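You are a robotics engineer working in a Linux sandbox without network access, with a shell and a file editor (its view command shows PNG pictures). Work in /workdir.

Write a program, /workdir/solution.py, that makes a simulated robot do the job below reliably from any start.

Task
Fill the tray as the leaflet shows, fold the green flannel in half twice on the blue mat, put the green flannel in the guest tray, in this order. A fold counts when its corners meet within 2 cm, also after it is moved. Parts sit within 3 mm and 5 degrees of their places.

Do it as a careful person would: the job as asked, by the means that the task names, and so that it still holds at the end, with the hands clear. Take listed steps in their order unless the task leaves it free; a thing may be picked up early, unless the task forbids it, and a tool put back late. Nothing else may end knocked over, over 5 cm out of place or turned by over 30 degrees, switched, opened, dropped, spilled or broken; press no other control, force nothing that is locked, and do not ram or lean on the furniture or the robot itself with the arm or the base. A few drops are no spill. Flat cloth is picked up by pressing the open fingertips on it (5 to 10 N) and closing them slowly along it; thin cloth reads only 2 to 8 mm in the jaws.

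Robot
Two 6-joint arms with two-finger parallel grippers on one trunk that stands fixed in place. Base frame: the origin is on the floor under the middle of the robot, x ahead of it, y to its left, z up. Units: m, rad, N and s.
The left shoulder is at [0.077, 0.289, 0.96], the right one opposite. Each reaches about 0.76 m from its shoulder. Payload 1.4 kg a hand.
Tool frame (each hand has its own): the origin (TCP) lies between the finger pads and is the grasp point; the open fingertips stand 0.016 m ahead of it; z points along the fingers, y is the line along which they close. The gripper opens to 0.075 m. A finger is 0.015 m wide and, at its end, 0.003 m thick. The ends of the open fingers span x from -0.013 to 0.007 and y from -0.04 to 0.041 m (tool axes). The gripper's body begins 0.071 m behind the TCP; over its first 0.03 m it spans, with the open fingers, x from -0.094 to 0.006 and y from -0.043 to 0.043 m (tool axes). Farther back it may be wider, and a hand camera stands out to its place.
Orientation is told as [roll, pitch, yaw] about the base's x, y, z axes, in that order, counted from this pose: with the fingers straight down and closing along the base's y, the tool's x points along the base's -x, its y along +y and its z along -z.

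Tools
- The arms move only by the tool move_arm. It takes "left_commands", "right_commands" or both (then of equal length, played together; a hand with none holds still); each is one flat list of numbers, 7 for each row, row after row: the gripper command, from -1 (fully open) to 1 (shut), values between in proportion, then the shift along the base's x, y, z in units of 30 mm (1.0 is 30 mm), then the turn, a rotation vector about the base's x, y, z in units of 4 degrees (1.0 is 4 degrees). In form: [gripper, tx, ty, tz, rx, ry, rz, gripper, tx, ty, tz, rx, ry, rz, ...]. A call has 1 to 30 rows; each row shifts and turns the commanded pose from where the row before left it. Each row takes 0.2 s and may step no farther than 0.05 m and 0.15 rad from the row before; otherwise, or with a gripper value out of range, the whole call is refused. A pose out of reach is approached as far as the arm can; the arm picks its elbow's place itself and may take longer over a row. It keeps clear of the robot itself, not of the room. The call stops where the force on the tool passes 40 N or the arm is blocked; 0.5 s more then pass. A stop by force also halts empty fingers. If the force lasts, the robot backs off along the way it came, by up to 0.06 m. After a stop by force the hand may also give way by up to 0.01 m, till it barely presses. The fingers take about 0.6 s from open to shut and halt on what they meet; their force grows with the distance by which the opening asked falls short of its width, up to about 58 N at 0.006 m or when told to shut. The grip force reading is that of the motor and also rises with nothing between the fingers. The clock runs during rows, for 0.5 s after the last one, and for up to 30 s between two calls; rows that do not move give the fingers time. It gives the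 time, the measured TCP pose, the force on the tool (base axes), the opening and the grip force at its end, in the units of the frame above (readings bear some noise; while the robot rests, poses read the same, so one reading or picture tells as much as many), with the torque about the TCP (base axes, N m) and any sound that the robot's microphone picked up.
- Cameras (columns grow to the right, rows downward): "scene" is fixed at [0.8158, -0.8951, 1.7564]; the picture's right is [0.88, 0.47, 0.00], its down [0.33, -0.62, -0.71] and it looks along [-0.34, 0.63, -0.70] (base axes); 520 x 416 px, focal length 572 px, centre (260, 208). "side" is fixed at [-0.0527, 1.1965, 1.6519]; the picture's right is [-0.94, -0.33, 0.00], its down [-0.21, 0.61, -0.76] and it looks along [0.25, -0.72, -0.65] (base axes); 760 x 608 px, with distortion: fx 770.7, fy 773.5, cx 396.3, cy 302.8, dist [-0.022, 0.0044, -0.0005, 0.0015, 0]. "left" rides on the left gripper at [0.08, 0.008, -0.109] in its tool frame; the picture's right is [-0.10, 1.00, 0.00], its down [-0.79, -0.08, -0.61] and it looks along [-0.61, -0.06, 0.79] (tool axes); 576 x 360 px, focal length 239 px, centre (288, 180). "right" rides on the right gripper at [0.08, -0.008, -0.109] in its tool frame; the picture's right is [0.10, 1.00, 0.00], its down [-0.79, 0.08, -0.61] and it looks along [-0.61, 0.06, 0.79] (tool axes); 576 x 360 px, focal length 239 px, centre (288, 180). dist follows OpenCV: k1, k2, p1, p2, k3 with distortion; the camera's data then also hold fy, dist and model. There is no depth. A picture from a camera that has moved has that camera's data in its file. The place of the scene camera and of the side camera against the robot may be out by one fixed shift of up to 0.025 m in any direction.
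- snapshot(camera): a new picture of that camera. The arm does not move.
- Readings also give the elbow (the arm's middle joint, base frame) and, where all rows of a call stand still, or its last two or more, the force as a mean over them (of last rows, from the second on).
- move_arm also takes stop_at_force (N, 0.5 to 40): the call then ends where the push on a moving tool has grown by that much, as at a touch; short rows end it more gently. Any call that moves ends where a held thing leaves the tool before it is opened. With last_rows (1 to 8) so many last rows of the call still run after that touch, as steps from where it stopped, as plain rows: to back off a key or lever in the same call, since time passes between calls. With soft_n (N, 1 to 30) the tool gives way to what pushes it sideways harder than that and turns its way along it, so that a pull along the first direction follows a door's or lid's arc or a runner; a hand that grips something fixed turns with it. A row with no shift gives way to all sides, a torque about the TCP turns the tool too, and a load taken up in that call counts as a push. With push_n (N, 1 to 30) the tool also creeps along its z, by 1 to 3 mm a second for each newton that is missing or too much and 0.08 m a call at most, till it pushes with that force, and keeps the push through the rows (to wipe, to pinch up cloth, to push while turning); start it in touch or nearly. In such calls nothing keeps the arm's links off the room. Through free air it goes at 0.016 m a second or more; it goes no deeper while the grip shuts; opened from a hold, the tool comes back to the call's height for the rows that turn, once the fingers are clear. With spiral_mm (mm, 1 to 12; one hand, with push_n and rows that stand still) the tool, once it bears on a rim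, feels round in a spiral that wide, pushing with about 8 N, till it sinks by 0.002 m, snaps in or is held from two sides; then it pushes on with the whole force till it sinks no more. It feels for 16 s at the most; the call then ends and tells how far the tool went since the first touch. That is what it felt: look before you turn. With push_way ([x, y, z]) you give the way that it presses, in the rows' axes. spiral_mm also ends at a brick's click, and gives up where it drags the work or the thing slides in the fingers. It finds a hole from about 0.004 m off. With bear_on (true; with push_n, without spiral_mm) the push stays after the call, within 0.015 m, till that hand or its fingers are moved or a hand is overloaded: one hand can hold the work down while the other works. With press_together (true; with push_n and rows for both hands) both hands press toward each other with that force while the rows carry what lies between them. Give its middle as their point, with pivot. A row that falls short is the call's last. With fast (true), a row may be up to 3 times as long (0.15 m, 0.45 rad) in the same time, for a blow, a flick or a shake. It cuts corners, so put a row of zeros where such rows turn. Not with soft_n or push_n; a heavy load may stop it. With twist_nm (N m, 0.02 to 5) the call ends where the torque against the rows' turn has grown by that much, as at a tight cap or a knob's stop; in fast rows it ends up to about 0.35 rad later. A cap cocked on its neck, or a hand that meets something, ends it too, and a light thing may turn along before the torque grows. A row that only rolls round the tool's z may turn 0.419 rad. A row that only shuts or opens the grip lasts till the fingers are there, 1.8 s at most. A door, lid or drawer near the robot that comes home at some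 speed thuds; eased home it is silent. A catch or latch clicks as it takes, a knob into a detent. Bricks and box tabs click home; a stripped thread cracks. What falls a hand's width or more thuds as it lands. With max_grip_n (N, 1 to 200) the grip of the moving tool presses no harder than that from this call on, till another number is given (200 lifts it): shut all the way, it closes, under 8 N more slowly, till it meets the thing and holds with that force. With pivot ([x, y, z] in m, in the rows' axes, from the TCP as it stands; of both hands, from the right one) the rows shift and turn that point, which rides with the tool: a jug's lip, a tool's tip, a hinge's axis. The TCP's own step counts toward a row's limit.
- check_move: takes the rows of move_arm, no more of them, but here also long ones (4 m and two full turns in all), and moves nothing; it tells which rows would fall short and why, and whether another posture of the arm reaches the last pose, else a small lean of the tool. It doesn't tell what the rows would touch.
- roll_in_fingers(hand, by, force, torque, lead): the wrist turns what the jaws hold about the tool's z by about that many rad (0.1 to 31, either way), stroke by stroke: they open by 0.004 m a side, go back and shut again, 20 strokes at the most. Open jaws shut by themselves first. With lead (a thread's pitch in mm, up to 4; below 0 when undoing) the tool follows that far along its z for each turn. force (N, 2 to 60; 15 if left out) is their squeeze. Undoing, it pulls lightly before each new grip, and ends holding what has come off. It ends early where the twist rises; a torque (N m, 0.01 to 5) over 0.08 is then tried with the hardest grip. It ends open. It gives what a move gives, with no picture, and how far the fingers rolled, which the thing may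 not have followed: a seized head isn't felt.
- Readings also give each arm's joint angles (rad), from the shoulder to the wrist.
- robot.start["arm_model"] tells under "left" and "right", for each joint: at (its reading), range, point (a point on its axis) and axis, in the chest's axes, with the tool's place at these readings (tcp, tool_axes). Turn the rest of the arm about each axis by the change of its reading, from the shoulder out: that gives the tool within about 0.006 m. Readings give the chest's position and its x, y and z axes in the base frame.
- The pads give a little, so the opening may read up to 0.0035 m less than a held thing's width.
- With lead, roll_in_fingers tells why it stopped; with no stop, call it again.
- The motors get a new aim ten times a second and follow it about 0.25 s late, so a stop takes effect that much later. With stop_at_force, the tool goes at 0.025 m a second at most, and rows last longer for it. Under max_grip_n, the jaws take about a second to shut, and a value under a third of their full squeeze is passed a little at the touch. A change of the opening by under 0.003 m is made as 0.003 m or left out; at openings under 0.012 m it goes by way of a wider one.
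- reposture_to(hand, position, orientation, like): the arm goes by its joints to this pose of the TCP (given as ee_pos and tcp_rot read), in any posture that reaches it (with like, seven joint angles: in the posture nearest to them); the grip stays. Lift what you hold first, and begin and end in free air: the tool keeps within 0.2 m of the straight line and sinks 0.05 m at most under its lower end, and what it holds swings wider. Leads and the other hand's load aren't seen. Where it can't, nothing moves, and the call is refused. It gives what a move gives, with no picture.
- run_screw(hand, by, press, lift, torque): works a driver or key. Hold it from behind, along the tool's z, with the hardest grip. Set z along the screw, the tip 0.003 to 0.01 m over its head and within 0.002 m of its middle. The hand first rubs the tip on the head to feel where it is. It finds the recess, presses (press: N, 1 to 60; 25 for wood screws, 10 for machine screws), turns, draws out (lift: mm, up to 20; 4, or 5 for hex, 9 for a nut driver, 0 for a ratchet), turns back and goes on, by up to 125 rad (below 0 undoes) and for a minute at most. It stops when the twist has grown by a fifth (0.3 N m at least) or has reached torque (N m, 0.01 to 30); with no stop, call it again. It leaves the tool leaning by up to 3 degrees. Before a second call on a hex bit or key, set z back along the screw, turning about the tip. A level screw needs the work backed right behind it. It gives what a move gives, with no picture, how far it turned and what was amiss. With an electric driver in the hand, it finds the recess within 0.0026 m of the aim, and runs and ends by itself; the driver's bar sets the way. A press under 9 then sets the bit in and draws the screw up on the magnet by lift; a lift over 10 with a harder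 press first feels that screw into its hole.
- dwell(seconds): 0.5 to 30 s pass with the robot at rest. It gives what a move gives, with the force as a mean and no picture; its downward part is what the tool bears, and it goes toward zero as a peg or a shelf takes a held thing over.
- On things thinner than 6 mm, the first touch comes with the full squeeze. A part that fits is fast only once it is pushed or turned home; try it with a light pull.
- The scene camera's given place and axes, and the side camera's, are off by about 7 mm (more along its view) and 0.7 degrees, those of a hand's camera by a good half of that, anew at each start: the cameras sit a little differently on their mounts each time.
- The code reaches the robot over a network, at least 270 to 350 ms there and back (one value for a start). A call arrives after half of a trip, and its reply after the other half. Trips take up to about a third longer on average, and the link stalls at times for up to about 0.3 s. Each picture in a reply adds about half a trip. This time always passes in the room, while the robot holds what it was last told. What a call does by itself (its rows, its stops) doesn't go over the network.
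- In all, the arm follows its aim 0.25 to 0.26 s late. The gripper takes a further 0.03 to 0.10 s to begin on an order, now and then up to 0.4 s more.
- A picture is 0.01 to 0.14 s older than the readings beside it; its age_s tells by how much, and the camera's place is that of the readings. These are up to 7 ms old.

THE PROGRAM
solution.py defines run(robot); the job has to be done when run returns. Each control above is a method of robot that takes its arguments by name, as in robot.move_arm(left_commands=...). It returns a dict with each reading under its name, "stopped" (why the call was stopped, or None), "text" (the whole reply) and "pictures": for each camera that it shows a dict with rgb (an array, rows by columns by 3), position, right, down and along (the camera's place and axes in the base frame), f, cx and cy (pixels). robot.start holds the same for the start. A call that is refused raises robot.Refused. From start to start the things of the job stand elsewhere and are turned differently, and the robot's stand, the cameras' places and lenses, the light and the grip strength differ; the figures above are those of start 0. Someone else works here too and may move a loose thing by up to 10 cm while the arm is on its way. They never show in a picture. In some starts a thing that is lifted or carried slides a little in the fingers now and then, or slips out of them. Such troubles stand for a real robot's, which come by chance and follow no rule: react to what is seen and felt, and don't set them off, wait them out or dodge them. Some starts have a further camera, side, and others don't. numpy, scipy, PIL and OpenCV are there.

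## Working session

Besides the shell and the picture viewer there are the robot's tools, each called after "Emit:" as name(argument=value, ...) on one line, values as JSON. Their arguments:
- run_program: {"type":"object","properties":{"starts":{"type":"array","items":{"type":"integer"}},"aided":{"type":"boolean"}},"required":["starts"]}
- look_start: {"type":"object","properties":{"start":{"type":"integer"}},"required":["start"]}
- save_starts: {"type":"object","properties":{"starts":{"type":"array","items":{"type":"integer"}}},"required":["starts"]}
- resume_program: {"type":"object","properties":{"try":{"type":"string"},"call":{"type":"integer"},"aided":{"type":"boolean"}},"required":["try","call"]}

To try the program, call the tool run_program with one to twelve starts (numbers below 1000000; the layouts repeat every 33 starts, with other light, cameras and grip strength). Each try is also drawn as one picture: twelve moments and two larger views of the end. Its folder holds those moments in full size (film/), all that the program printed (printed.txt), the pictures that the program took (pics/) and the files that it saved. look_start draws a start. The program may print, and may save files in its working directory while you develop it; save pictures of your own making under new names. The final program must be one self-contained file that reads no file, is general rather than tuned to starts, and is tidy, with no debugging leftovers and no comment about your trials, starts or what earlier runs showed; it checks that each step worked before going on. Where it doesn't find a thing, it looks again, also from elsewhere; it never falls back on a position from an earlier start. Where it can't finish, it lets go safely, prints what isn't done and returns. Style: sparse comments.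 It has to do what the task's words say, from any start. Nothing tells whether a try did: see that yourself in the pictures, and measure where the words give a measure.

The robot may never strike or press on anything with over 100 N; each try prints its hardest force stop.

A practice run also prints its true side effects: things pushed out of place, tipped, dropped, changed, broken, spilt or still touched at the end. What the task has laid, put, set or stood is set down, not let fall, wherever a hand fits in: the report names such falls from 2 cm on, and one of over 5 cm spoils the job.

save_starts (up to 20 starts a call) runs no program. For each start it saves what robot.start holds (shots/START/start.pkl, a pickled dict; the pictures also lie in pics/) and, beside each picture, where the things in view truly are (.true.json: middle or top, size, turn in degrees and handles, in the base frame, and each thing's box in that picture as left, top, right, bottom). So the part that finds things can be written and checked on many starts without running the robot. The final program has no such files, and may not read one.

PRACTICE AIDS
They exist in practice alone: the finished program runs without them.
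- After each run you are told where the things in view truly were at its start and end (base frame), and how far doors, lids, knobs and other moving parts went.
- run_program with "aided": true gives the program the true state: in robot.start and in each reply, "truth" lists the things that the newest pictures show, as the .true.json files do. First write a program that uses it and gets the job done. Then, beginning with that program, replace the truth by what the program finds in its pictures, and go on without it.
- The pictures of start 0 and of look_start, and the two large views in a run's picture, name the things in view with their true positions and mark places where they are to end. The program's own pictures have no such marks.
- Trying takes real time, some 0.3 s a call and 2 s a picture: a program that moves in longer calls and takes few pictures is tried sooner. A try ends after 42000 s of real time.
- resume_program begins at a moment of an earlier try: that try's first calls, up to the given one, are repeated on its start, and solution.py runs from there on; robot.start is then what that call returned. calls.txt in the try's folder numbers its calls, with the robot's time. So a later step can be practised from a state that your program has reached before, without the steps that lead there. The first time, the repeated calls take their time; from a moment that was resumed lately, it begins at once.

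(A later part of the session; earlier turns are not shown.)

```bash
cd /workdir && wc -l src/*.py solution.py && cat mk.sh
```

```text
   135 src/cam.py
   507 src/cloth.py
    58 src/dev.py
   418 src/fill.py
   242 src/kin.py
   143 src/outline.py
    38 src/p1.py
    32 src/p2.py
   354 src/parts.py
   186 src/plan.py
    25 src/q0.py
     5 src/q1.py
    20 src/q2.py
    13 src/q3.py
   367 src/rig.py
    30 src/setup.py
   278 src/world.py
    16 src/x1.py
    40 src/x2.py
   180 src/x3.py
    18 src/x3b.py
    42 src/x4.py
    25 src/x5.py
    21 src/x6.py
    24 src/x7.py
    45 src/x_base.py
    62 src/y0.py
    43 src/y1.py
    23 src/y2.py
    34 src/y3.py
    35 src/z0.py
    42 src/z1.py
    20 src/z2.py
    25 src/z3.py
    40 src/z4.py
    45 src/z5.py
   147 src/z6.py
    24 src/z7.py
    61 src/z8.py
    64 src/z9.py
  2399 solution.py
  6326 total
#!/bin/bash
# usage: mk.sh part part ... (after the core)
cd /workdir; f=""; for n in kin cam world rig "$@"; do f="$f src/$n.py"; done; cat $f > solution.py; python3 -m py_compile solution.py && wc -l solution.py
```

```bash
cd /workdir && cat src/cloth.py
```

```text
# ---------------------------------------------------------------- handling the flannel

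ACROSS = np.pi / 2
AHEAD, LEFT = np.array([1.0, 0.0]), np.array([0.0, 1.0])
TRAIL_WAY = towards(0.9)
LEAST_LEAN = {'left': 0.0, 'right': 0.35}
SLIDE = 0.007
ONE_LAYER, FOUR_LAYERS = 0.0057, 0.0098


class Flannel:
    def __init__(self, rig):
        self.rig = rig
        self.left, self.right = rig.arms['left'], rig.arms['right']
        self.mat_corner = rig.world.mat[:2] - MAT_HALF
        self.station = self.choose_station()
        self.folds = 0
        self.loose = None
        self.tried = []

    def choose_station(self):
        """Where the near right corner is to lie: well on the mat, yet within the right arm's reach."""
        for share in np.linspace(1, 0, 11):
            roomy = np.maximum(self.mat_corner + [0.06, 0.052], [0.295, 0.15])
            tight = np.maximum(self.mat_corner + [0.02, 0.012], [0.295, 0.1])
            spot = tight + share * (roomy - tight)
            if self.pinch_pose(self.right, spot + 0.03, ACROSS, most=0.62):
                break
        return spot

    def floor(self, xy):
        return float(floor_at(xy, self.rig.world.tray))

    def level(self, xy, heading):
        """Whether a pinch there stays on the table or on the floor of the bay."""
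        spots = xy + np.array(list(itertools.product((-0.01, 0.01), np.linspace(-0.032, 0.032, 9)))) @ rz(heading)[:2, :2].T
        floors = floor_at(spots, self.rig.world.tray)
        return floors.min() == floors.max() < TABLE + TRAY_HIGH and spots[:, 0].min() > self.mat_corner[0] - 0.02

    def pinch_pose(self, arm, xy, heading, top=0.005, most=0.77, roll=0.0, width=0.06):
        if not self.level(xy, heading):
            return None
        tip = at(xy - SLIDE * towards(heading) * (arm is self.right), self.floor(xy) + top)
        pose = arm.leaning(tip_pose(tip, rz(heading) @ rx(-roll) @ DOWN), heading, most, 0.06, LEAST_LEAN[arm.hand])
        if not pose or not arm.reaches(shifted(pose, 0.03 * UP), 0.02) or robot_distance(carry(pose, [0.085, 0, -0.117])) < 0.045:
            return None
        alone = arm is self.right and not self.holds(self.left)
        return pose if self.rig.clearance(arm, [arm.joints_for(pose)], width, floor=0, alone=alone) > 0.003 else None

    def pinch_along(self, arm, xy, way, top=0.005, stray=1.5):
        """A pose that closes as nearly along that way as the arm can, or None."""
        for off in sorted(np.linspace(-stray, stray, 17), key=abs):
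            for heading in sorted(wrap(bearing(way) + off + np.array([ACROSS, -ACROSS])), key=lambda h: abs(wrap(h - 1.0))):
                pose = self.pinch_pose(arm, xy, heading, top)
                if pose:
                    return pose
        return None

    def hold(self, arm, tip, heading, toward=None):
        for back in np.arange(0, 1, 0.05) * np.sign(heading - facing(arm.hand, tip)):
            pose = arm.leaning(tip_pose(tip, tool_rot(heading - back, 0)), toward, least=LEAST_LEAN[arm.hand])
            if pose:
                return pose
        raise Trouble(f'the {arm.hand} arm cannot hold the flannel there')

    def rolled(self, arm, tip, heading, roll):
        """A pose that tilts the pinched ridge about its own length."""
        for lean in np.arange(LEAST_LEAN[arm.hand], 1.2, 0.025):
            pose = tip_pose(tip, rz(heading) @ rx(-roll) @ ry(-lean) @ DOWN)
            if arm.reaches(pose, 0.04):
                return pose
        raise Trouble(f'the {arm.hand} arm cannot hold the flannel there')

    def has_room(self, arm, poses, opening=None):
        return self.rig.clearance(arm, list(map(arm.joints_for, poses)), opening, TABLE - 0.01, alone=True) > 0.002

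    def glide(self, paths, pace, **options):
        for arm, poses in paths.items():
            if not self.has_room(arm, poses):
                raise Trouble(f'the {arm.hand} hand has no room')
        return self.rig.follow({arm.hand: poses for arm, poses in paths.items()}, pace, **options)

    @staticmethod
    def holds(arm):
        return arm.grip > 0.99 and 0.0007 < arm.opening < 0.035

    def check_hold(self, *arms):
        if not all(map(self.holds, arms)):
            raise Trouble('the flannel is not in the fingers')

    def hover(self, arm, pose, width):
        if pose is None:
            raise Trouble(f'the {arm.hand} hand cannot pinch the flannel where it lies')
        if arm is self.right:
            self.make_way()
        if not self.rig.travel(arm, arm.leaning(shifted(pose, 0.07 * UP)) or pose, opening=width):
            raise Trouble(f'the {arm.hand} hand was stopped on its way')

    def pinch(self, poses, force=7.0, shift=np.zeros(3)):
        """From hovering, press the open fingertips on the cloth and close them slowly."""
        rig = self.rig
        if not rig.follow({arm.hand: [shifted(pose, 0.03 * UP), shifted(pose, 0.014 * UP)] for arm, pose in poses.items()}, 0.02):
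            raise Trouble('the fingers were stopped above the flannel')
        presses = {arm: 0.7 * at(pose[0] - arm.pose[0], 0) - (0.003 + force * arm.give(pose)) * UP for arm, pose in poses.items()}
        rig.follow({arm.hand: [shifted(pose, presses[arm])] for arm, pose in poses.items()}, 0.01, rest=1)
        if not self.jaws(poses, 0, 10, shift):
            self.jaws(poses, 0, 1)
        rig.follow({arm.hand: [shifted(pose, shift + 0.012 * UP)] for arm, pose in poses.items()}, 0.02)
        self.check_hold(*poses)

    def take(self, arm, pose, width=0.058, **options):
        self.hover(arm, pose, width)
        self.pinch({arm: pose}, **options)

    def jaws(self, arms, width, rows, shift=np.zeros(3)):
        return self.rig.send({arm.hand: [shifted(arm.aim, shift * (k + 1) / rows) for k in range(rows)] for arm in arms},
                             {arm.hand: 1 - 2 * np.linspace(arm.opening, width, rows + 1)[1:].clip(0, JAW) / JAW for arm in arms})

    def move(self, tips, headings=None, pace=0.03, toward=None, **options):
        """Take the fingertips through these points, leaning as little as they may; headings are those at the end."""
        chains = {arm: np.array([tip_of(arm.aimed())] + list(points)) for arm, points in tips.items()}
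        counts = np.maximum(1, np.ceil(np.max([norm(np.diff(c, axis=0)) for c in chains.values()], 0) / 0.03)).astype(int)
        paths = {}
        for arm, points in chains.items():
            R = arm.aimed()[1]
            upright = turn(cross(R[:, 2], -UP) * np.arccos(min(-R[2, 2], 1)) / max(norm(R[:2, 2]), 1e-9)) @ R
            first = bearing(-upright[:, 0])
            steps = [a + (b - a) * (k + 1) / n for a, b, n in zip(points, points[1:], counts) for k in range(n)]
            turns = np.linspace(first, (headings or {}).get(arm, first), len(steps) + 1)[1:]
            off = turn_vec(R @ self.hold(arm, points[0], first, toward)[1].T)
            paths[arm] = []
            for k, (tip, heading) in enumerate(zip(steps, turns)):
                pose = self.hold(arm, tip, heading, toward)
                eased = tip_pose(tip, turn(off * max(0, 1 - (k + 1) / 4)) @ pose[1])
                paths[arm].append(eased if arm.reaches(eased, 0.01) else pose)
        return self.glide(paths, pace, **options)

    def carry(self, tips, *arguments, **options):
        arrived = self.move(tips, *arguments, **options)
        self.check_hold(*tips)
        if not arrived:
            raise Trouble('the hands were stopped with the flannel')

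    def let_go(self, *arms, width=0.05):
        self.jaws(arms, width, 4)
        self.rise(*arms)

    def rise(self, *arms):
        self.rig.follow({arm.hand: [arm.leaning(shifted(arm.aimed(), 0.07 * UP), margin=0.0) or arm.aimed()] for arm in arms}, 0.025)

    def overlook(self, y, ahead=0.0):
        for more in np.arange(0, 0.2, 0.04):
            with contextlib.suppress(Trouble):
                pose = self.hold(self.left, [max(self.mat_corner[0] + 0.08, 0.3) + ahead, y + more, TABLE + 0.26], ACROSS)
                if self.rig.clearance(self.left, [self.left.joints_for(pose)], JAW) > 0.015:
                    return self.rig.travel(self.left, pose, opening=JAW)
        return False

    def make_way(self):
        """Take the empty left hand out of the right one's part of the mat."""
        if not self.holds(self.left) and tip_of(self.left.aimed())[1] < self.station[1] + 0.24:
            self.overlook(self.station[1] + 0.3)

    def survey(self, height=0.005, rows=None):
        """The flannel's outline, looked at from more places if part of it is out of sight."""
        def from_above(y, ahead=0.0):
            self.overlook(y, ahead)
            return self.rig.look(self.left)

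        views = [from_above(y) for y in ((self.mat_corner[1] + 0.01, self.station[1] + 0.25) if rows is None else rows)]
        outline = Outline(self.rig.world, views, height)
        for y, ahead in ((0.36, 0.06), (-0.15, 0.0)) if rows is None else ():
            if not outline.found or outline.hidden.mean() > 0.03:
                views.append(from_above(self.mat_corner[1] + y, ahead))
                outline = Outline(self.rig.world, views, height)
        if not outline.found:
            raise Trouble('the flannel is not to be seen')
        return outline

    def both(self, path, span, headings=None, origin=None, **options):
        """Carry both hands side by side; the path gives how far ahead of the station and how high."""
        x, y = self.station + [0, 0.03] if origin is None else origin
        self.carry({arm: [[x + ahead, y + aside, TABLE + z] for ahead, z in path]
                    for arm, aside in ((self.right, 0), (self.left, span))}, headings, **options)

    # ---- spreading

    def pick(self, corners, top_layer=False, most=ONE_LAYER):
        """Pinch the first of these places that the left hand reaches; of several layers, the top one."""
        left = self.left
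        for corner in corners:
            rim = self.pinch_along(left, corner.tip + (0.022 if corner.square else 0.016) * corner.inward, corner.inward)
            inner = self.pinch_along(left, corner.tip + 0.052 * corner.inward, corner.inward, 0.008 + 0.005 * self.folds, 0.8)
            if rim and not top_layer:
                self.take(left, rim)
                note('picked', self, corner.tip - self.station, corner.square)
                if not inner or left.opening < most:
                    return
                self.let_go(left, width=0.058)
            elif not inner:
                continue
            self.take(left, inner, force=5.0)
            note('picked top', self, corner.tip - self.station, corner.square)
            return
        raise Trouble('the flannel lies out of reach')

    def lay_tail(self, start):
        """Let the flannel hang from the left hand, set its lowest part down there and draw it out."""
        left = self.left
        tip = tip_of(left.aimed())
        path = [at(start + along * TRAIL_WAY, TABLE + z) for along, z in ((0.0, 0.43), (0.01, 0.385), (0.36, 0.06), (0.39, 0.025))]
        self.carry({left: [tip + 0.08 * UP, at((tip + path[0]) / 2, TABLE + 0.38), path[0]]}, {left: bearing(TRAIL_WAY) - ACROSS}, pace=0.04, rest=2)
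        self.folds, self.loose = 0, None
        self.carry({left: path[1:]})

    def see_tail(self):
        """The places to pinch at the end of what the left hand has drawn out, the outermost first."""
        view = self.rig.inspect(self.right, at(self.station + 0.02 * TRAIL_WAY, TABLE), 0.27)
        outline = Outline(self.rig.world, [view], near=self.station)
        if not outline.found:
            raise Trouble('the flannel is not to be seen')
        end = (outline.points @ TRAIL_WAY).min()
        grips = [c for c in outline.grips(lambda spot: -spot @ TRAIL_WAY) if c.tip @ TRAIL_WAY < end + 0.025]
        if not grips:
            raise Trouble('the end of the flannel is hidden')
        return grips

    def take_tail(self, outline):
        """Trail the flannel by one end after another, till the right hand can take a single corner at the other end."""
        left, right = self.left, self.right

        def merit(spot):
            if self.loose is not None:
                return -2 * norm(spot - self.loose)
            return norm(spot - outline.centre) - 0.1 * sum(norm(spot - other) < 0.05 for other in self.tried[-3:])

        grips = outline.grips(merit)
        self.tried += [c.tip for c in grips[:1]]
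        for _ in range(5):
            self.pick(grips, self.folds > 0, FOUR_LAYERS)
            start = self.station
            for _ in range(3):
                self.lay_tail(start)
                grips = self.see_tail()
                tail = grips[0]
                long = norm(tip_of(left.pose)[:2] - tail.tip) > TUNE['kite']
                pose = self.pinch_along(right, tail.tip + 0.022 * tail.inward, tail.inward)
                note('kite', self, norm(tip_of(left.pose)[:2] - tail.tip), tail.tip - self.station, tail.square, bool(pose))
                if pose or not long:
                    break
                self.rig.park(right)
                start = np.maximum(start + np.clip(self.station - tail.tip, -0.08, 0.08), self.station - 0.05)
            if pose and long:
                self.carry({left: [tip_of(left.aimed()) - at(0.04 * TRAIL_WAY, 0)]})
                self.take(right, pose)
                note('corner taken', self)
                if right.opening < 0.007:
                    return
                self.let_go(right)
            self.rig.park(right)
            self.let_go(left)
        raise Trouble('no corner of the flannel came free')

    def stretch(self, heading):
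        """Lift the flannel with both hands and draw them apart till it is taut; tells their span."""
        left, right = self.left, self.right
        slack = np.clip(norm(tip_of(left.pose) - tip_of(right.pose)) - 0.035, 0.19, 0.28)
        self.both([(0.08, 0.2), (0.08, 0.34)], slack, {left: heading, right: ACROSS}, pace=0.035)
        DEV['before'] = [(a.pose[0], a.force) for a in (left, right)]
        self.move({left: [tip_of(left.aimed()) + at((0.37 - slack) * LEFT, 0)]}, pace=0.012, stop_at_force=7.0)
        note('stretched', self, slack, tip_of(left.pose)[1] - tip_of(right.pose)[1], right.pose[0] - DEV['before'][1][0], [(a.force - b[1]) / 1000 for a, b in zip((left, right), DEV['before'])])
        self.check_hold(left, right)
        return tip_of(left.pose)[1] - tip_of(right.pose)[1] - 0.008

    def lay_triangle(self, span):
        """Lay down the flannel that hangs by its diagonal, with both other corners away from the robot."""
        self.both([(0.21, 0.28)], span, rest=2)
        self.both([(0.205, 0.225), (0.14, 0.16), (0.0, 0.03)], span, pace=0.025)
        self.let_go(self.left)

    def trail(self, span):
        """Let the cloth hang from both hands, then draw it onto the mat so that its lowest part stays behind."""
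        self.both([(0.08, 0.34), (-0.02, 0.33)], span, {self.left: ACROSS, self.right: ACROSS}, rest=2)
        self.folds, self.loose = 0, None
        self.both([(-0.015, 0.3), (0.045, 0.263), (0.19, 0.115)], span, pace=0.025)
        self.put_down(self.left)

    def put_down(self, arm):
        if arm is self.right:
            self.make_way()
        x, y, _ = tip_of(arm.aimed())
        for ahead in np.arange(0.04, -0.12, -0.02):
            with contextlib.suppress(Trouble):
                if self.has_room(arm, [self.hold(arm, [x + ahead, y, TABLE + 0.016], ACROSS)]):
                    break
        self.carry({arm: [[x + ahead, y, TABLE + 0.022]]}, {arm: ACROSS})
        self.let_go(arm)

    def spread(self, outline):
        """Get two neighbouring corners into the hands and lay the flannel out by them."""
        right = self.right
        self.take_tail(outline)
        for attempt in range(5):
            span = self.stretch(ACROSS if attempt else 0.0)
            diagonal = span > 0.295
            if diagonal:
                self.lay_triangle(span)
            else:
                self.trail(span)
            outline = self.survey(rows=self.station[1] + np.array([0.1 if diagonal else 0.03, 0.25]))
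            note('triangle' if diagonal else 'trailed', self, bool(outline.near_edge()), outline.area / SHEET ** 2)
            grips = [c for c in outline.grips(lambda spot: spot[0] if diagonal else -spot[0])
                     if (c.square or diagonal) and norm(at(c.tip, TABLE) - tip_of(right.pose)) > 0.15]
            if outline.near_edge() or not grips or attempt == 4:
                break
            self.pick(grips, diagonal and TUNE['apex'])
        self.put_down(right)
        self.rig.park(right)
        return outline

    def recover(self):
        """Lay down whatever is held, on the mat, and clear the hands."""
        left, right = self.left, self.right
        with contextlib.suppress(Trouble):
            if self.holds(left) and self.holds(right):
                self.trail(np.clip(norm(tip_of(left.pose) - tip_of(right.pose)), 0.21, 0.28))
        with contextlib.suppress(Trouble):
            if self.holds(left) and not self.holds(right) and tip_of(left.pose)[2] > TABLE + 0.035:
                self.free_hand(right)
                self.rig.park(right)
                self.lay_tail(self.station)
        for arm in (left, right):
            for spot in self.station + np.array([[0.12, 0.06], [0.05, 0.04], [0.0, 0.02]]) + 0.2 * LEFT * (arm is left):
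                with contextlib.suppress(Trouble):
                    if self.holds(arm) and tip_of(arm.pose)[2] > TABLE + 0.035:
                        self.make_way()
                        self.carry({arm: [at(spot, TABLE + 0.025)]})
            self.free_hand(arm)
        self.rig.park(right)

    def free_hand(self, arm):
        if arm.grip > -0.3 or tip_of(arm.pose)[2] < TABLE + 0.06:
            self.let_go(arm)

    # ---- folding

    def corner_pinch(self, arm, corner):
        """A pinch at a near corner that closes across the near edge."""
        ahead, inward = (corner.first, corner.second) if arm is self.right else (corner.second, corner.first)
        return self.pinch_along(arm, corner.tip + 0.018 * ahead + 0.013 * inward, -left_of(inward) * SIDE[arm.hand], stray=0.4)

    def hand_over(self, corner):
        """Pull a corner to where the right hand reaches it."""
        self.pick([corner], most=JAW)
        tip = tip_of(self.left.aimed())
        self.carry({self.left: [at(spot, TABLE + z) for spot, z in ((tip, 0.04), (self.station + 0.025, 0.04), (self.station + 0.03, 0.016))]})
        self.let_go(self.left)

    def take_near_corners(self, corners):
        corners = {self.left: corners[1], self.right: corners[0]}
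        poses = {arm: self.corner_pinch(arm, corner) for arm, corner in corners.items()}
        for arm, pose in poses.items():
            self.hover(arm, all(poses.values()) and pose or None, 0.055)
        for arm, rough in corners.items():
            corner = Outline(self.rig.world, [self.rig.look(arm)], near=rough.tip).corner_near(rough.tip, rough.inward, 0.02)
            poses[arm] = corner and self.corner_pinch(arm, corner) or poses[arm]
        self.pinch(poses)
        note('near taken', self)
        if max(arm.opening for arm in poses) > 0.007:
            raise Trouble('a corner is doubled')

    def laid_corners(self, spots, within):
        """Each hand's camera finds the corner that lies below its own."""
        corners = [Outline(self.rig.world, [self.rig.look(arm)], near=spot).corner_near(spot, AHEAD + side * LEFT, within)
                   for arm, spot, side in zip((self.right, self.left), spots, (1, -1))]
        note('laid', self, [c and c.tip for c in corners])
        if None in corners or abs(norm(corners[0].tip - corners[1].tip) - SHEET) > 0.015:
            return None
        return np.array([c.tip for c in corners])

    def fold_once(self, corners):
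        """Lift the near edge, lay the far half down first, and bring the held corners back onto the others."""
        self.take_near_corners(corners)
        arms, span = (self.right, self.left), SHEET - 0.028
        origin = np.array([max(self.mat_corner[0] + 0.045, 0.32), self.station[1] + 0.025])
        headings = dict.fromkeys(arms, ACROSS)
        self.both([(0.08, 0.12)], span, headings, origin)
        for _ in range(4):
            self.both([(0.08, 0.32), (-0.03, 0.32)], span, headings, origin, rest=4)
            self.both([(-0.03, 0.29), (0.03, 0.264), (0.18, 0.119), (0.1, 0.09)], span, headings, origin, pace=0.025)
            below = self.laid_corners(origin + [[-0.005, -0.015], [-0.005, span + 0.014]], 0.06)
            if below is not None and abs(below[0, 0] - below[1, 0]) < 0.04:
                short = max(self.mat_corner[0] + 0.005, 0.302) - below[0, 0]
                if short < 0:
                    break
                origin = origin + (short + 0.012) * AHEAD
        else:
            raise Trouble('the lower half does not lie flat')
        along = unit(below[1] - below[0])
        ahead = -left_of(along)
        spots = below + np.outer([TUNE['xr'], TUNE['xl']], ahead) + np.outer([0.013 + TUNE['yr'], -0.013 + TUNE['yl']], along)

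        def glide(*path):
            self.glide({arm: [self.rolled(arm, at(spot + more * ahead, TABLE + z), bearing(along), TUNE['roll']) for more, z in path]
                        for arm, spot in zip(arms, spots)}, 0.015)

        glide((0.015, 0.045), (0, TUNE['z']))
        self.check_hold(*arms)
        note('down', self, [tip_of(arm.pose) - at(spot, TABLE) for arm, spot in zip(arms, spots)])
        self.folds, self.loose = 1, below[1]
        self.jaws(arms, TUNE['open'], 4)
        glide((-0.035, TUNE['z'] + 0.008), (-0.04, TUNE['z'] + 0.026))
        self.rise(*arms)
        return below

    def reopen(self, quad):
        """Lift the strip's top layer with both hands and lay the flannel out again."""
        along = unit(quad[3] - quad[0])
        ahead = -left_of(along)
        poses = {self.left: self.pinch_along(self.left, quad[3] + 0.06 * ahead - 0.02 * along, ahead, 0.011, 0.5),
                 self.right: self.pinch_along(self.right, quad[0] + 0.06 * ahead + 0.014 * along, ahead, 0.011, 0.5)}
        for arm, pose in poses.items():
            self.hover(arm, all(poses.values()) and pose or None, 0.055)
        self.pinch(poses, 5.0)
        note('reopening', self)
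        self.trail(0.27)
        self.put_down(self.right)
        self.rig.park(self.right)

    def fold_again(self, quad):
        """Turn the strip's left end over onto its right end."""
        left, rig = self.left, self.rig
        ahead = unit(quad[1] - quad[0] + quad[2] - quad[3])
        along = unit(quad[0] - quad[3])
        heading = bearing(left_of(along))
        spot = quad[3] + 0.07 * unit(quad[2] - quad[3]) + 0.02 * along
        self.take(left, self.pinch_pose(left, spot, heading), 0.06, shift=at(0.026 * along, 0))
        note('end taken', self)

        def poses(origin, path, eased=0.0):
            return [self.rolled(left, at(origin + y * along, TABLE + z), heading, eased - roll) for y, z, roll in path]

        self.glide({left: poses(spot, ((0.026, 0.025, 0), (0.04, 0.065, 0.2), (0.08, 0.1, 0.5)))}, 0.02)
        self.check_hold(left)
        view = rig.inspect(self.right, at(quad[0] + 0.03 * ahead, TABLE), 0.25)
        rig.park(self.right)
        corner = self.follow_corner(view, quad[0], -along, ahead)
        note('still corner', self, corner, corner - quad[0])
        end = corner + 0.065 * left_of(along) - TUNE['y2'] * along
        for eased in np.arange(0, 0.41, 0.08):
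            down = poses(end, ((-0.107, 0.115, 0.8), (-0.052, 0.095, 1.0), (-0.012, 0.06, 1.05), (0, 0.036, 1.05)), eased)
            away = poses(end, ((0.028, 0.036, 0.95), (0.062, 0.045 + 0.03 * eased, 0.85), (0.07, 0.11, 0.5)), eased)
            if self.has_room(left, down + away, 0.035):
                break
        self.glide({left: down}, 0.018)
        self.check_hold(left)
        note('down2', self, tip_of(left.pose) - at(end, TABLE), eased)
        self.folds, self.loose = 2, corner
        self.jaws([left], 0.035, 4)
        self.glide({left: away}, 0.012)

    def follow_corner(self, view, corner, along, ahead):
        """Where the two edges that met near this corner meet now."""
        outline = Outline(self.rig.world, [view], 0.008, near=corner)
        points = outline.points - corner if outline.found else np.zeros((0, 2))
        u, v = points @ along, points @ ahead
        ends, sides = u[(u < 0.04) & (v > 0.015) & (v < 0.06)], v[(v < 0.03) & (u > 0.03) & (u < 0.08)]
        if min(len(ends), len(sides)) < 10:
            raise Trouble('the strip has shifted')
        return corner + np.median(ends) * along + np.median(sides) * ahead

    def stow(self, quad):
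        """Lift the folded flannel by its near edge and trail it into the tray's bay, from right to left."""
        left, tray = self.left, self.rig.world.tray
        ahead = unit(quad[1] - quad[0] + quad[2] - quad[3])
        spot = quad[0] + TUNE['d3'] * unit(quad[3] - quad[0]) + 0.026 * ahead
        self.take(left, self.pinch_pose(left, spot, bearing(left_of(ahead)), 0.011, roll=0.2), JAW, force=8.0, shift=at(0.03 * ahead, 0))
        note('packet taken', self)
        self.carry({left: [at(spot + x * ahead, TABLE + z) for x, z in ((0.03, 0.045), (0.06, 0.12), (0.08, 0.18))]}, pace=0.02)
        path = ((-0.088, 0.175), (-0.088, 0.135), (-0.045, 0.115), (0.005, 0.065), (0.02, 0.04), (0.024, 0.022))
        points = carry(flat_pose(tray), [(BAY[0] + TUNE['d3'] - 0.072, y, BAY_FLOOR + z) for y, z in path])
        self.carry({left: points[:1]}, {left: tray[2]}, pace=0.025, rest=2)
        note('over bay', self)
        self.loose = carry(flat_pose(tray), at(BAY + [-0.08, 0.08], 0))[:2]
        self.carry({left: points[1:]}, pace=0.015)
        self.let_go(left, width=0.06)

    # ---- checking

    def peek(self, arms, target, heading, tilt):
        """A close look from that side, as slanting as the arms allow up to that tilt; None if they cannot."""
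        for slant, distance in itertools.product(np.arange(tilt, max(tilt - 0.5, 0) - 0.01, -0.15), (0.17, 0.2, 0.24)):
            ray = at(np.sin(slant) * towards(heading), -np.cos(slant))
            for arm, lean, swerve in itertools.product(arms, np.arange(0, 1.1, 0.1), (0, 0.5, -0.5, 1.0, -1.0)):
                z = tool_rot(facing(arm.hand, target) + swerve, lean)[:, 2]
                if not 0.15 < np.arccos(z @ ray) < 0.9:
                    continue
                x = -unit(ray - (ray @ z) * z)
                R = np.column_stack([x, cross(z, x), z])
                pose = target - distance * ray - R @ [0.08, 0.008 * SIDE[arm.hand], -0.109], R
                if arm.reaches(pose, 0.05) and tip_of(pose)[2] > TABLE + 0.065 and self.rig.clearance(arm, [arm.joints_for(pose)], JAW) > 0.022:
                    with contextlib.suppress(Trouble):
                        if self.rig.travel(arm, pose, JAW):
                            return self.rig.look(arm)
        return None
```

```bash
cd /workdir && cat src/z9.py src/z0.py src/dev.py
```

```text
TUNE = dict(xr=0.033, xl=0.035, yr=-0.006, yl=0.001, y2=0.033, d3=0.065, roll=0.55, z=0.02, open=0.022, kite=0.29, apex=True)
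def rel(rig, ids):
    c = corners(rig)[ids]
    return mm(c[1:, :2] - c[0, :2]) + ' z' + mm(c[:, 2] - TABLE) + ' max ' + mm(norm(c[:, None, :2] - c[:, :2]).max())
def worst(rig):
    c = corners(rig)[:, :2]; return norm(c[:, None] - c).max()
def peeks(f, arm, spot, heading, tag, ids):
    target = at(spot, f.floor(spot + 0.02 * towards(heading)) + 0.012); ns = []
    for off, tilt in ((0, 0.15), (0.8, 0.9), (0, 1.0), (-0.8, 0.9)):
        v = f.peek([arm], target, heading + off, tilt); ns.append(v and v.n)
    say('peek', tag, *ns, 'ids', *ids)
def one_round(f, rng, ends):
    rig = f.rig
    below = f.fold_once(ends)
    held = [a for a in DEV['log'] if a[0] == 'down'][-1]
    T, T2 = (norm(held[2] - tip_of(held[3][h][0])).argmin() for h in ('right', 'left'))
    ids = [(2 * T - T2) % 4, T, (2 * T2 - T) % 4, T2]
    f.jaws([f.left, f.right], JAW, 1)
    say('peek F1', rig.look(f.right).n, rig.look(f.left).n, 'ids', *ids)
    rig.park(f.right)
    q = f.survey(0.008, f.station[1] + np.array([0.0, 0.25])).quad()
    c = corners(rig)[ids]; say('F1 T-B', mm(c[1] - c[0]), "T'-B'", mm(c[3] - c[2]), 'B moved', mm(c[[0, 2], :2] - below), 'quad', mm(q - c[0, :2]))
    if max(norm((c[1] - c[0])[:2]), norm((c[3] - c[2])[:2])) > 0.022:
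        return f.reopen(q)
    save_rig(rig, DEV['tray'])
    f.fold_again(q)
    q = f.survey(0.014, f.station[1] + np.array([-0.05, 0.09])).quad(); say("F2 T,B',T'", rel(rig, ids), 'quad', mm(q - corners(rig)[ids[0], :2]))
    f.make_way()
    peeks(f, f.right, q[0], np.pi / 4, 'F2', ids)
    rig.park(f.right)
    if worst(rig) > 0.045: return
    save_rig(rig, DEV['tray'])
    TUNE['d3'] = float(rng.choice([0.045, 0.065]))
    f.stow(q)
    centre = carry(flat_pose(rig.world.tray), at(BAY, 0))[:2]
    q = f.survey(0.022, centre[1] + np.array([-0.1, 0.02])).quad()
    say("BAY T,B',T'", rel(rig, ids), 'quad', mm(q - centre), 'd3', mm(TUNE['d3']))
    peeks(f, f.left, q[3], -np.pi / 4, 'BAY', ids)
def cloth_lab(rig, until):
    f = Flannel(rig)
    rng = np.random.default_rng(int(rig.world.tray[0] * 1e6))
    say('station', f.station, f.mat_corner)
    tries, o = 0, None
    while DEV['t'] < until:
        try:
            if o is None or not o.near_edge(): o = f.survey(0.005 + 0.005 * f.folds)
            ends = o.near_edge(); note('SURVEY', f, ends and [c.tip - f.station for c in ends], o.area / SHEET ** 2)
            if ends is None or tries > 2 or f.folds:
                tries = 0; TUNE['apex'] = rng.random() < 0.5; o = f.spread(o); continue
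            tries += 1; o = None
            if not f.corner_pinch(f.right, ends[0]):
                f.hand_over(ends[0]); note('handed over', f); continue
            one_round(f, rng, ends); tries = 0
        except Trouble as e:
            note('TROUBLE', f, str(e), [t.name for t in traceback.extract_tb(e.__traceback__)[1:5]]); o = None
            with contextlib.suppress(Trouble): f.recover()
def fake_fill(rig):
    tray = Fixtures(rig.world)
    for part in kit(tray):
        part.put(part.seat, tray); rig.things.append(part)
    return rig
def run(robot):
    cloth_lab(fake_fill(begin(robot)), 750)

def flannel(): return true_of('green flannel')
def tell(tag=''):
    t = flannel()
    say(tag, t and {k: t[k] for k in ('centre', 'own_corners', 'top_z', 'lies_open') if k in t})
def begin(robot):
    rig = Rig(robot)
    for t in robot.start.get('truth') or []:
        if t['name'] == 'blue mat': DEV['tray'] = np.array(t.get('top', t.get('centre'))) - [0.025, 0.425, 0]
    rig.first = get_bearings(rig); rig.first = None
    say('world', rig.world.tray, rig.world.mat, DEV.get('tray'))
    return rig
def corners(rig): return np.array([mine(rig, c) for c in flannel()['own_corners']])
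def mm(a):
    if isinstance(a, (list, tuple)): return '[' + ' '.join(mm(b) for b in a) + ']'
    if isinstance(a, np.ndarray): return '(' + ','.join(mm(b) for b in a) + ')'
    return '%.0f' % (a * 1000) if isinstance(a, float) else str(a)
def note(tag, f, *a):
    rig = f.rig
    if 'taken' in tag or 'picked' in tag or tag in ('down', 'down2', 'over bay', 'reopening', 'stretched'): rig.picture('scene')
    out = [tag] + [mm(b) for b in a]
    if flannel():
        c = corners(rig); out += ['| T', mm(c - [0, 0, TABLE]), 'open', flannel().get('lies_open')]
        DEV.setdefault('log', []).append((tag, a, c, {h: (arm.pose, arm.opening) for h, arm in rig.arms.items()}))
        pickle.dump(DEV['log'], open('notes.pkl', 'wb'))
        for arm in rig.arms.values():
            if arm.grip > .9 and arm.opening > .0005:
                d = c - tip_of(arm.pose); k = norm(d).argmin(); out += ['|', arm.hand[0], k, mm(d[k]), 'w%.1f' % (arm.opening * 1000)]
    say(*out)
def spread_of(rig):
    c = corners(rig)[:, :2]
    return mm(np.array([norm(c[i] - c[j]) for i, j in ((0, 1), (1, 2), (2, 3), (3, 0), (0, 2), (1, 3))]))
def resume(robot, path):
    rig, DEV['tray'] = load_rig(robot, '/workdir/runs/' + path)
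    return rig


# ---- development hooks
import pickle, time, traceback, atexit
np.set_printoptions(precision=4, suppress=True, linewidth=170)
LOG = []
def say(*a):
    with open('say.txt', 'a') as f: print(f'[{DEV["n"]} {DEV["t"]:.0f}s]', *a, file=f)
DEV = dict(n=0, t=0.0, truth=None, views=0)
_call, _picture, _place = Rig.call, Rig.picture, Rig.place_view
def call_(self, control, **kw):
    r = _call(self, control, **kw); DEV['n'] += 1; DEV['t'] = r['t']; DEV['text'] = r['text']
    if r['stopped'] or 'out of reach' in r['text']:
        say('STOP', r['stopped'], [l for l in r['text'].split('\n') if 'reach' in l or 'sound' in l or 'heard' in l], {h: tip_of(a.pose).round(3) for h, a in self.arms.items() if a.grip > .9})
    return r
class Spy:
    def __init__(s, robot): s.r = robot; s.start = robot.start; s.Refused = robot.Refused; DEV['truth'] = robot.start.get('truth')
    def __getattr__(s, n): return getattr(s.r, n)
    def snapshot(s, camera):
        r = s.r.snapshot(camera=camera); DEV['n'] += 1; DEV['truth'] = r.get('truth'); return r
def picture_(self, camera):
    v = _picture(self, camera); v.n = DEV['n']; v.truth = DEV['truth']; v.camera = camera
    if camera not in self.arms: keep(v)
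    return v
def keep(v):
    d = {k: w for k, w in v.__dict__.items() if k not in ('colour', 'light', 'blue', 'rgb', 'free', 'hues', 'maps')}
    d['png'] = cv2.imencode('.png', v.rgb)[1]
    with open('views.pkl', 'ab') as f: pickle.dump(d, f)
def place_(self, v):
    _place(self, v); v.world = (self.world.tray.copy(), self.world.mat.copy()); v.cast = np.median(self.casts[v.camera], 0) if self.casts.get(v.camera) else np.zeros(2); keep(v); return v
Rig.call, Rig.picture, Rig.place_view = call_, picture_, place_
def true_of(name):
    return next((t for t in DEV['truth'] or [] if t['name'] == name and 'centre' in t), None)
_run = run
def run(robot):
    t = time.process_time()
    try: _run(Spy(robot))
    except Exception:
        say(traceback.format_exc())
    say('cpu', time.process_time() - t)

def rebuild(name): return object.__new__(globals()[name])
class Saver(pickle.Pickler):
    def persistent_id(s, o):
        if isinstance(o, type) and globals().get(o.__name__) is o and o.__module__ == Rig.__module__: return o.__name__
        for n in ('TUBE', 'DISH', 'SOAP', 'POT', 'CANDLE', 'LID'):
            if o is globals().get(n, s): return n
        if isinstance(o, Spy): return 'robot'
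def save_rig(rig, extra=None):
    with open(f'rig_{DEV["n"]}.pkl', 'wb') as f: Saver(f).dump((rig, extra, DEV['n']))
def load_rig(robot, path):
    u = type('U', (pickle.Unpickler,), {'persistent_load': lambda s, n: robot if n == 'robot' else globals()[n]})(open(path, 'rb'))
    rig, extra, DEV['n'] = u.load()
    return rig, extra
def mine(rig, p):
    """true point -> my frame"""
    t = DEV['tray']
    return np.asarray(p, float) + at(rig.world.tray[:2] - t[:2], 0)
```

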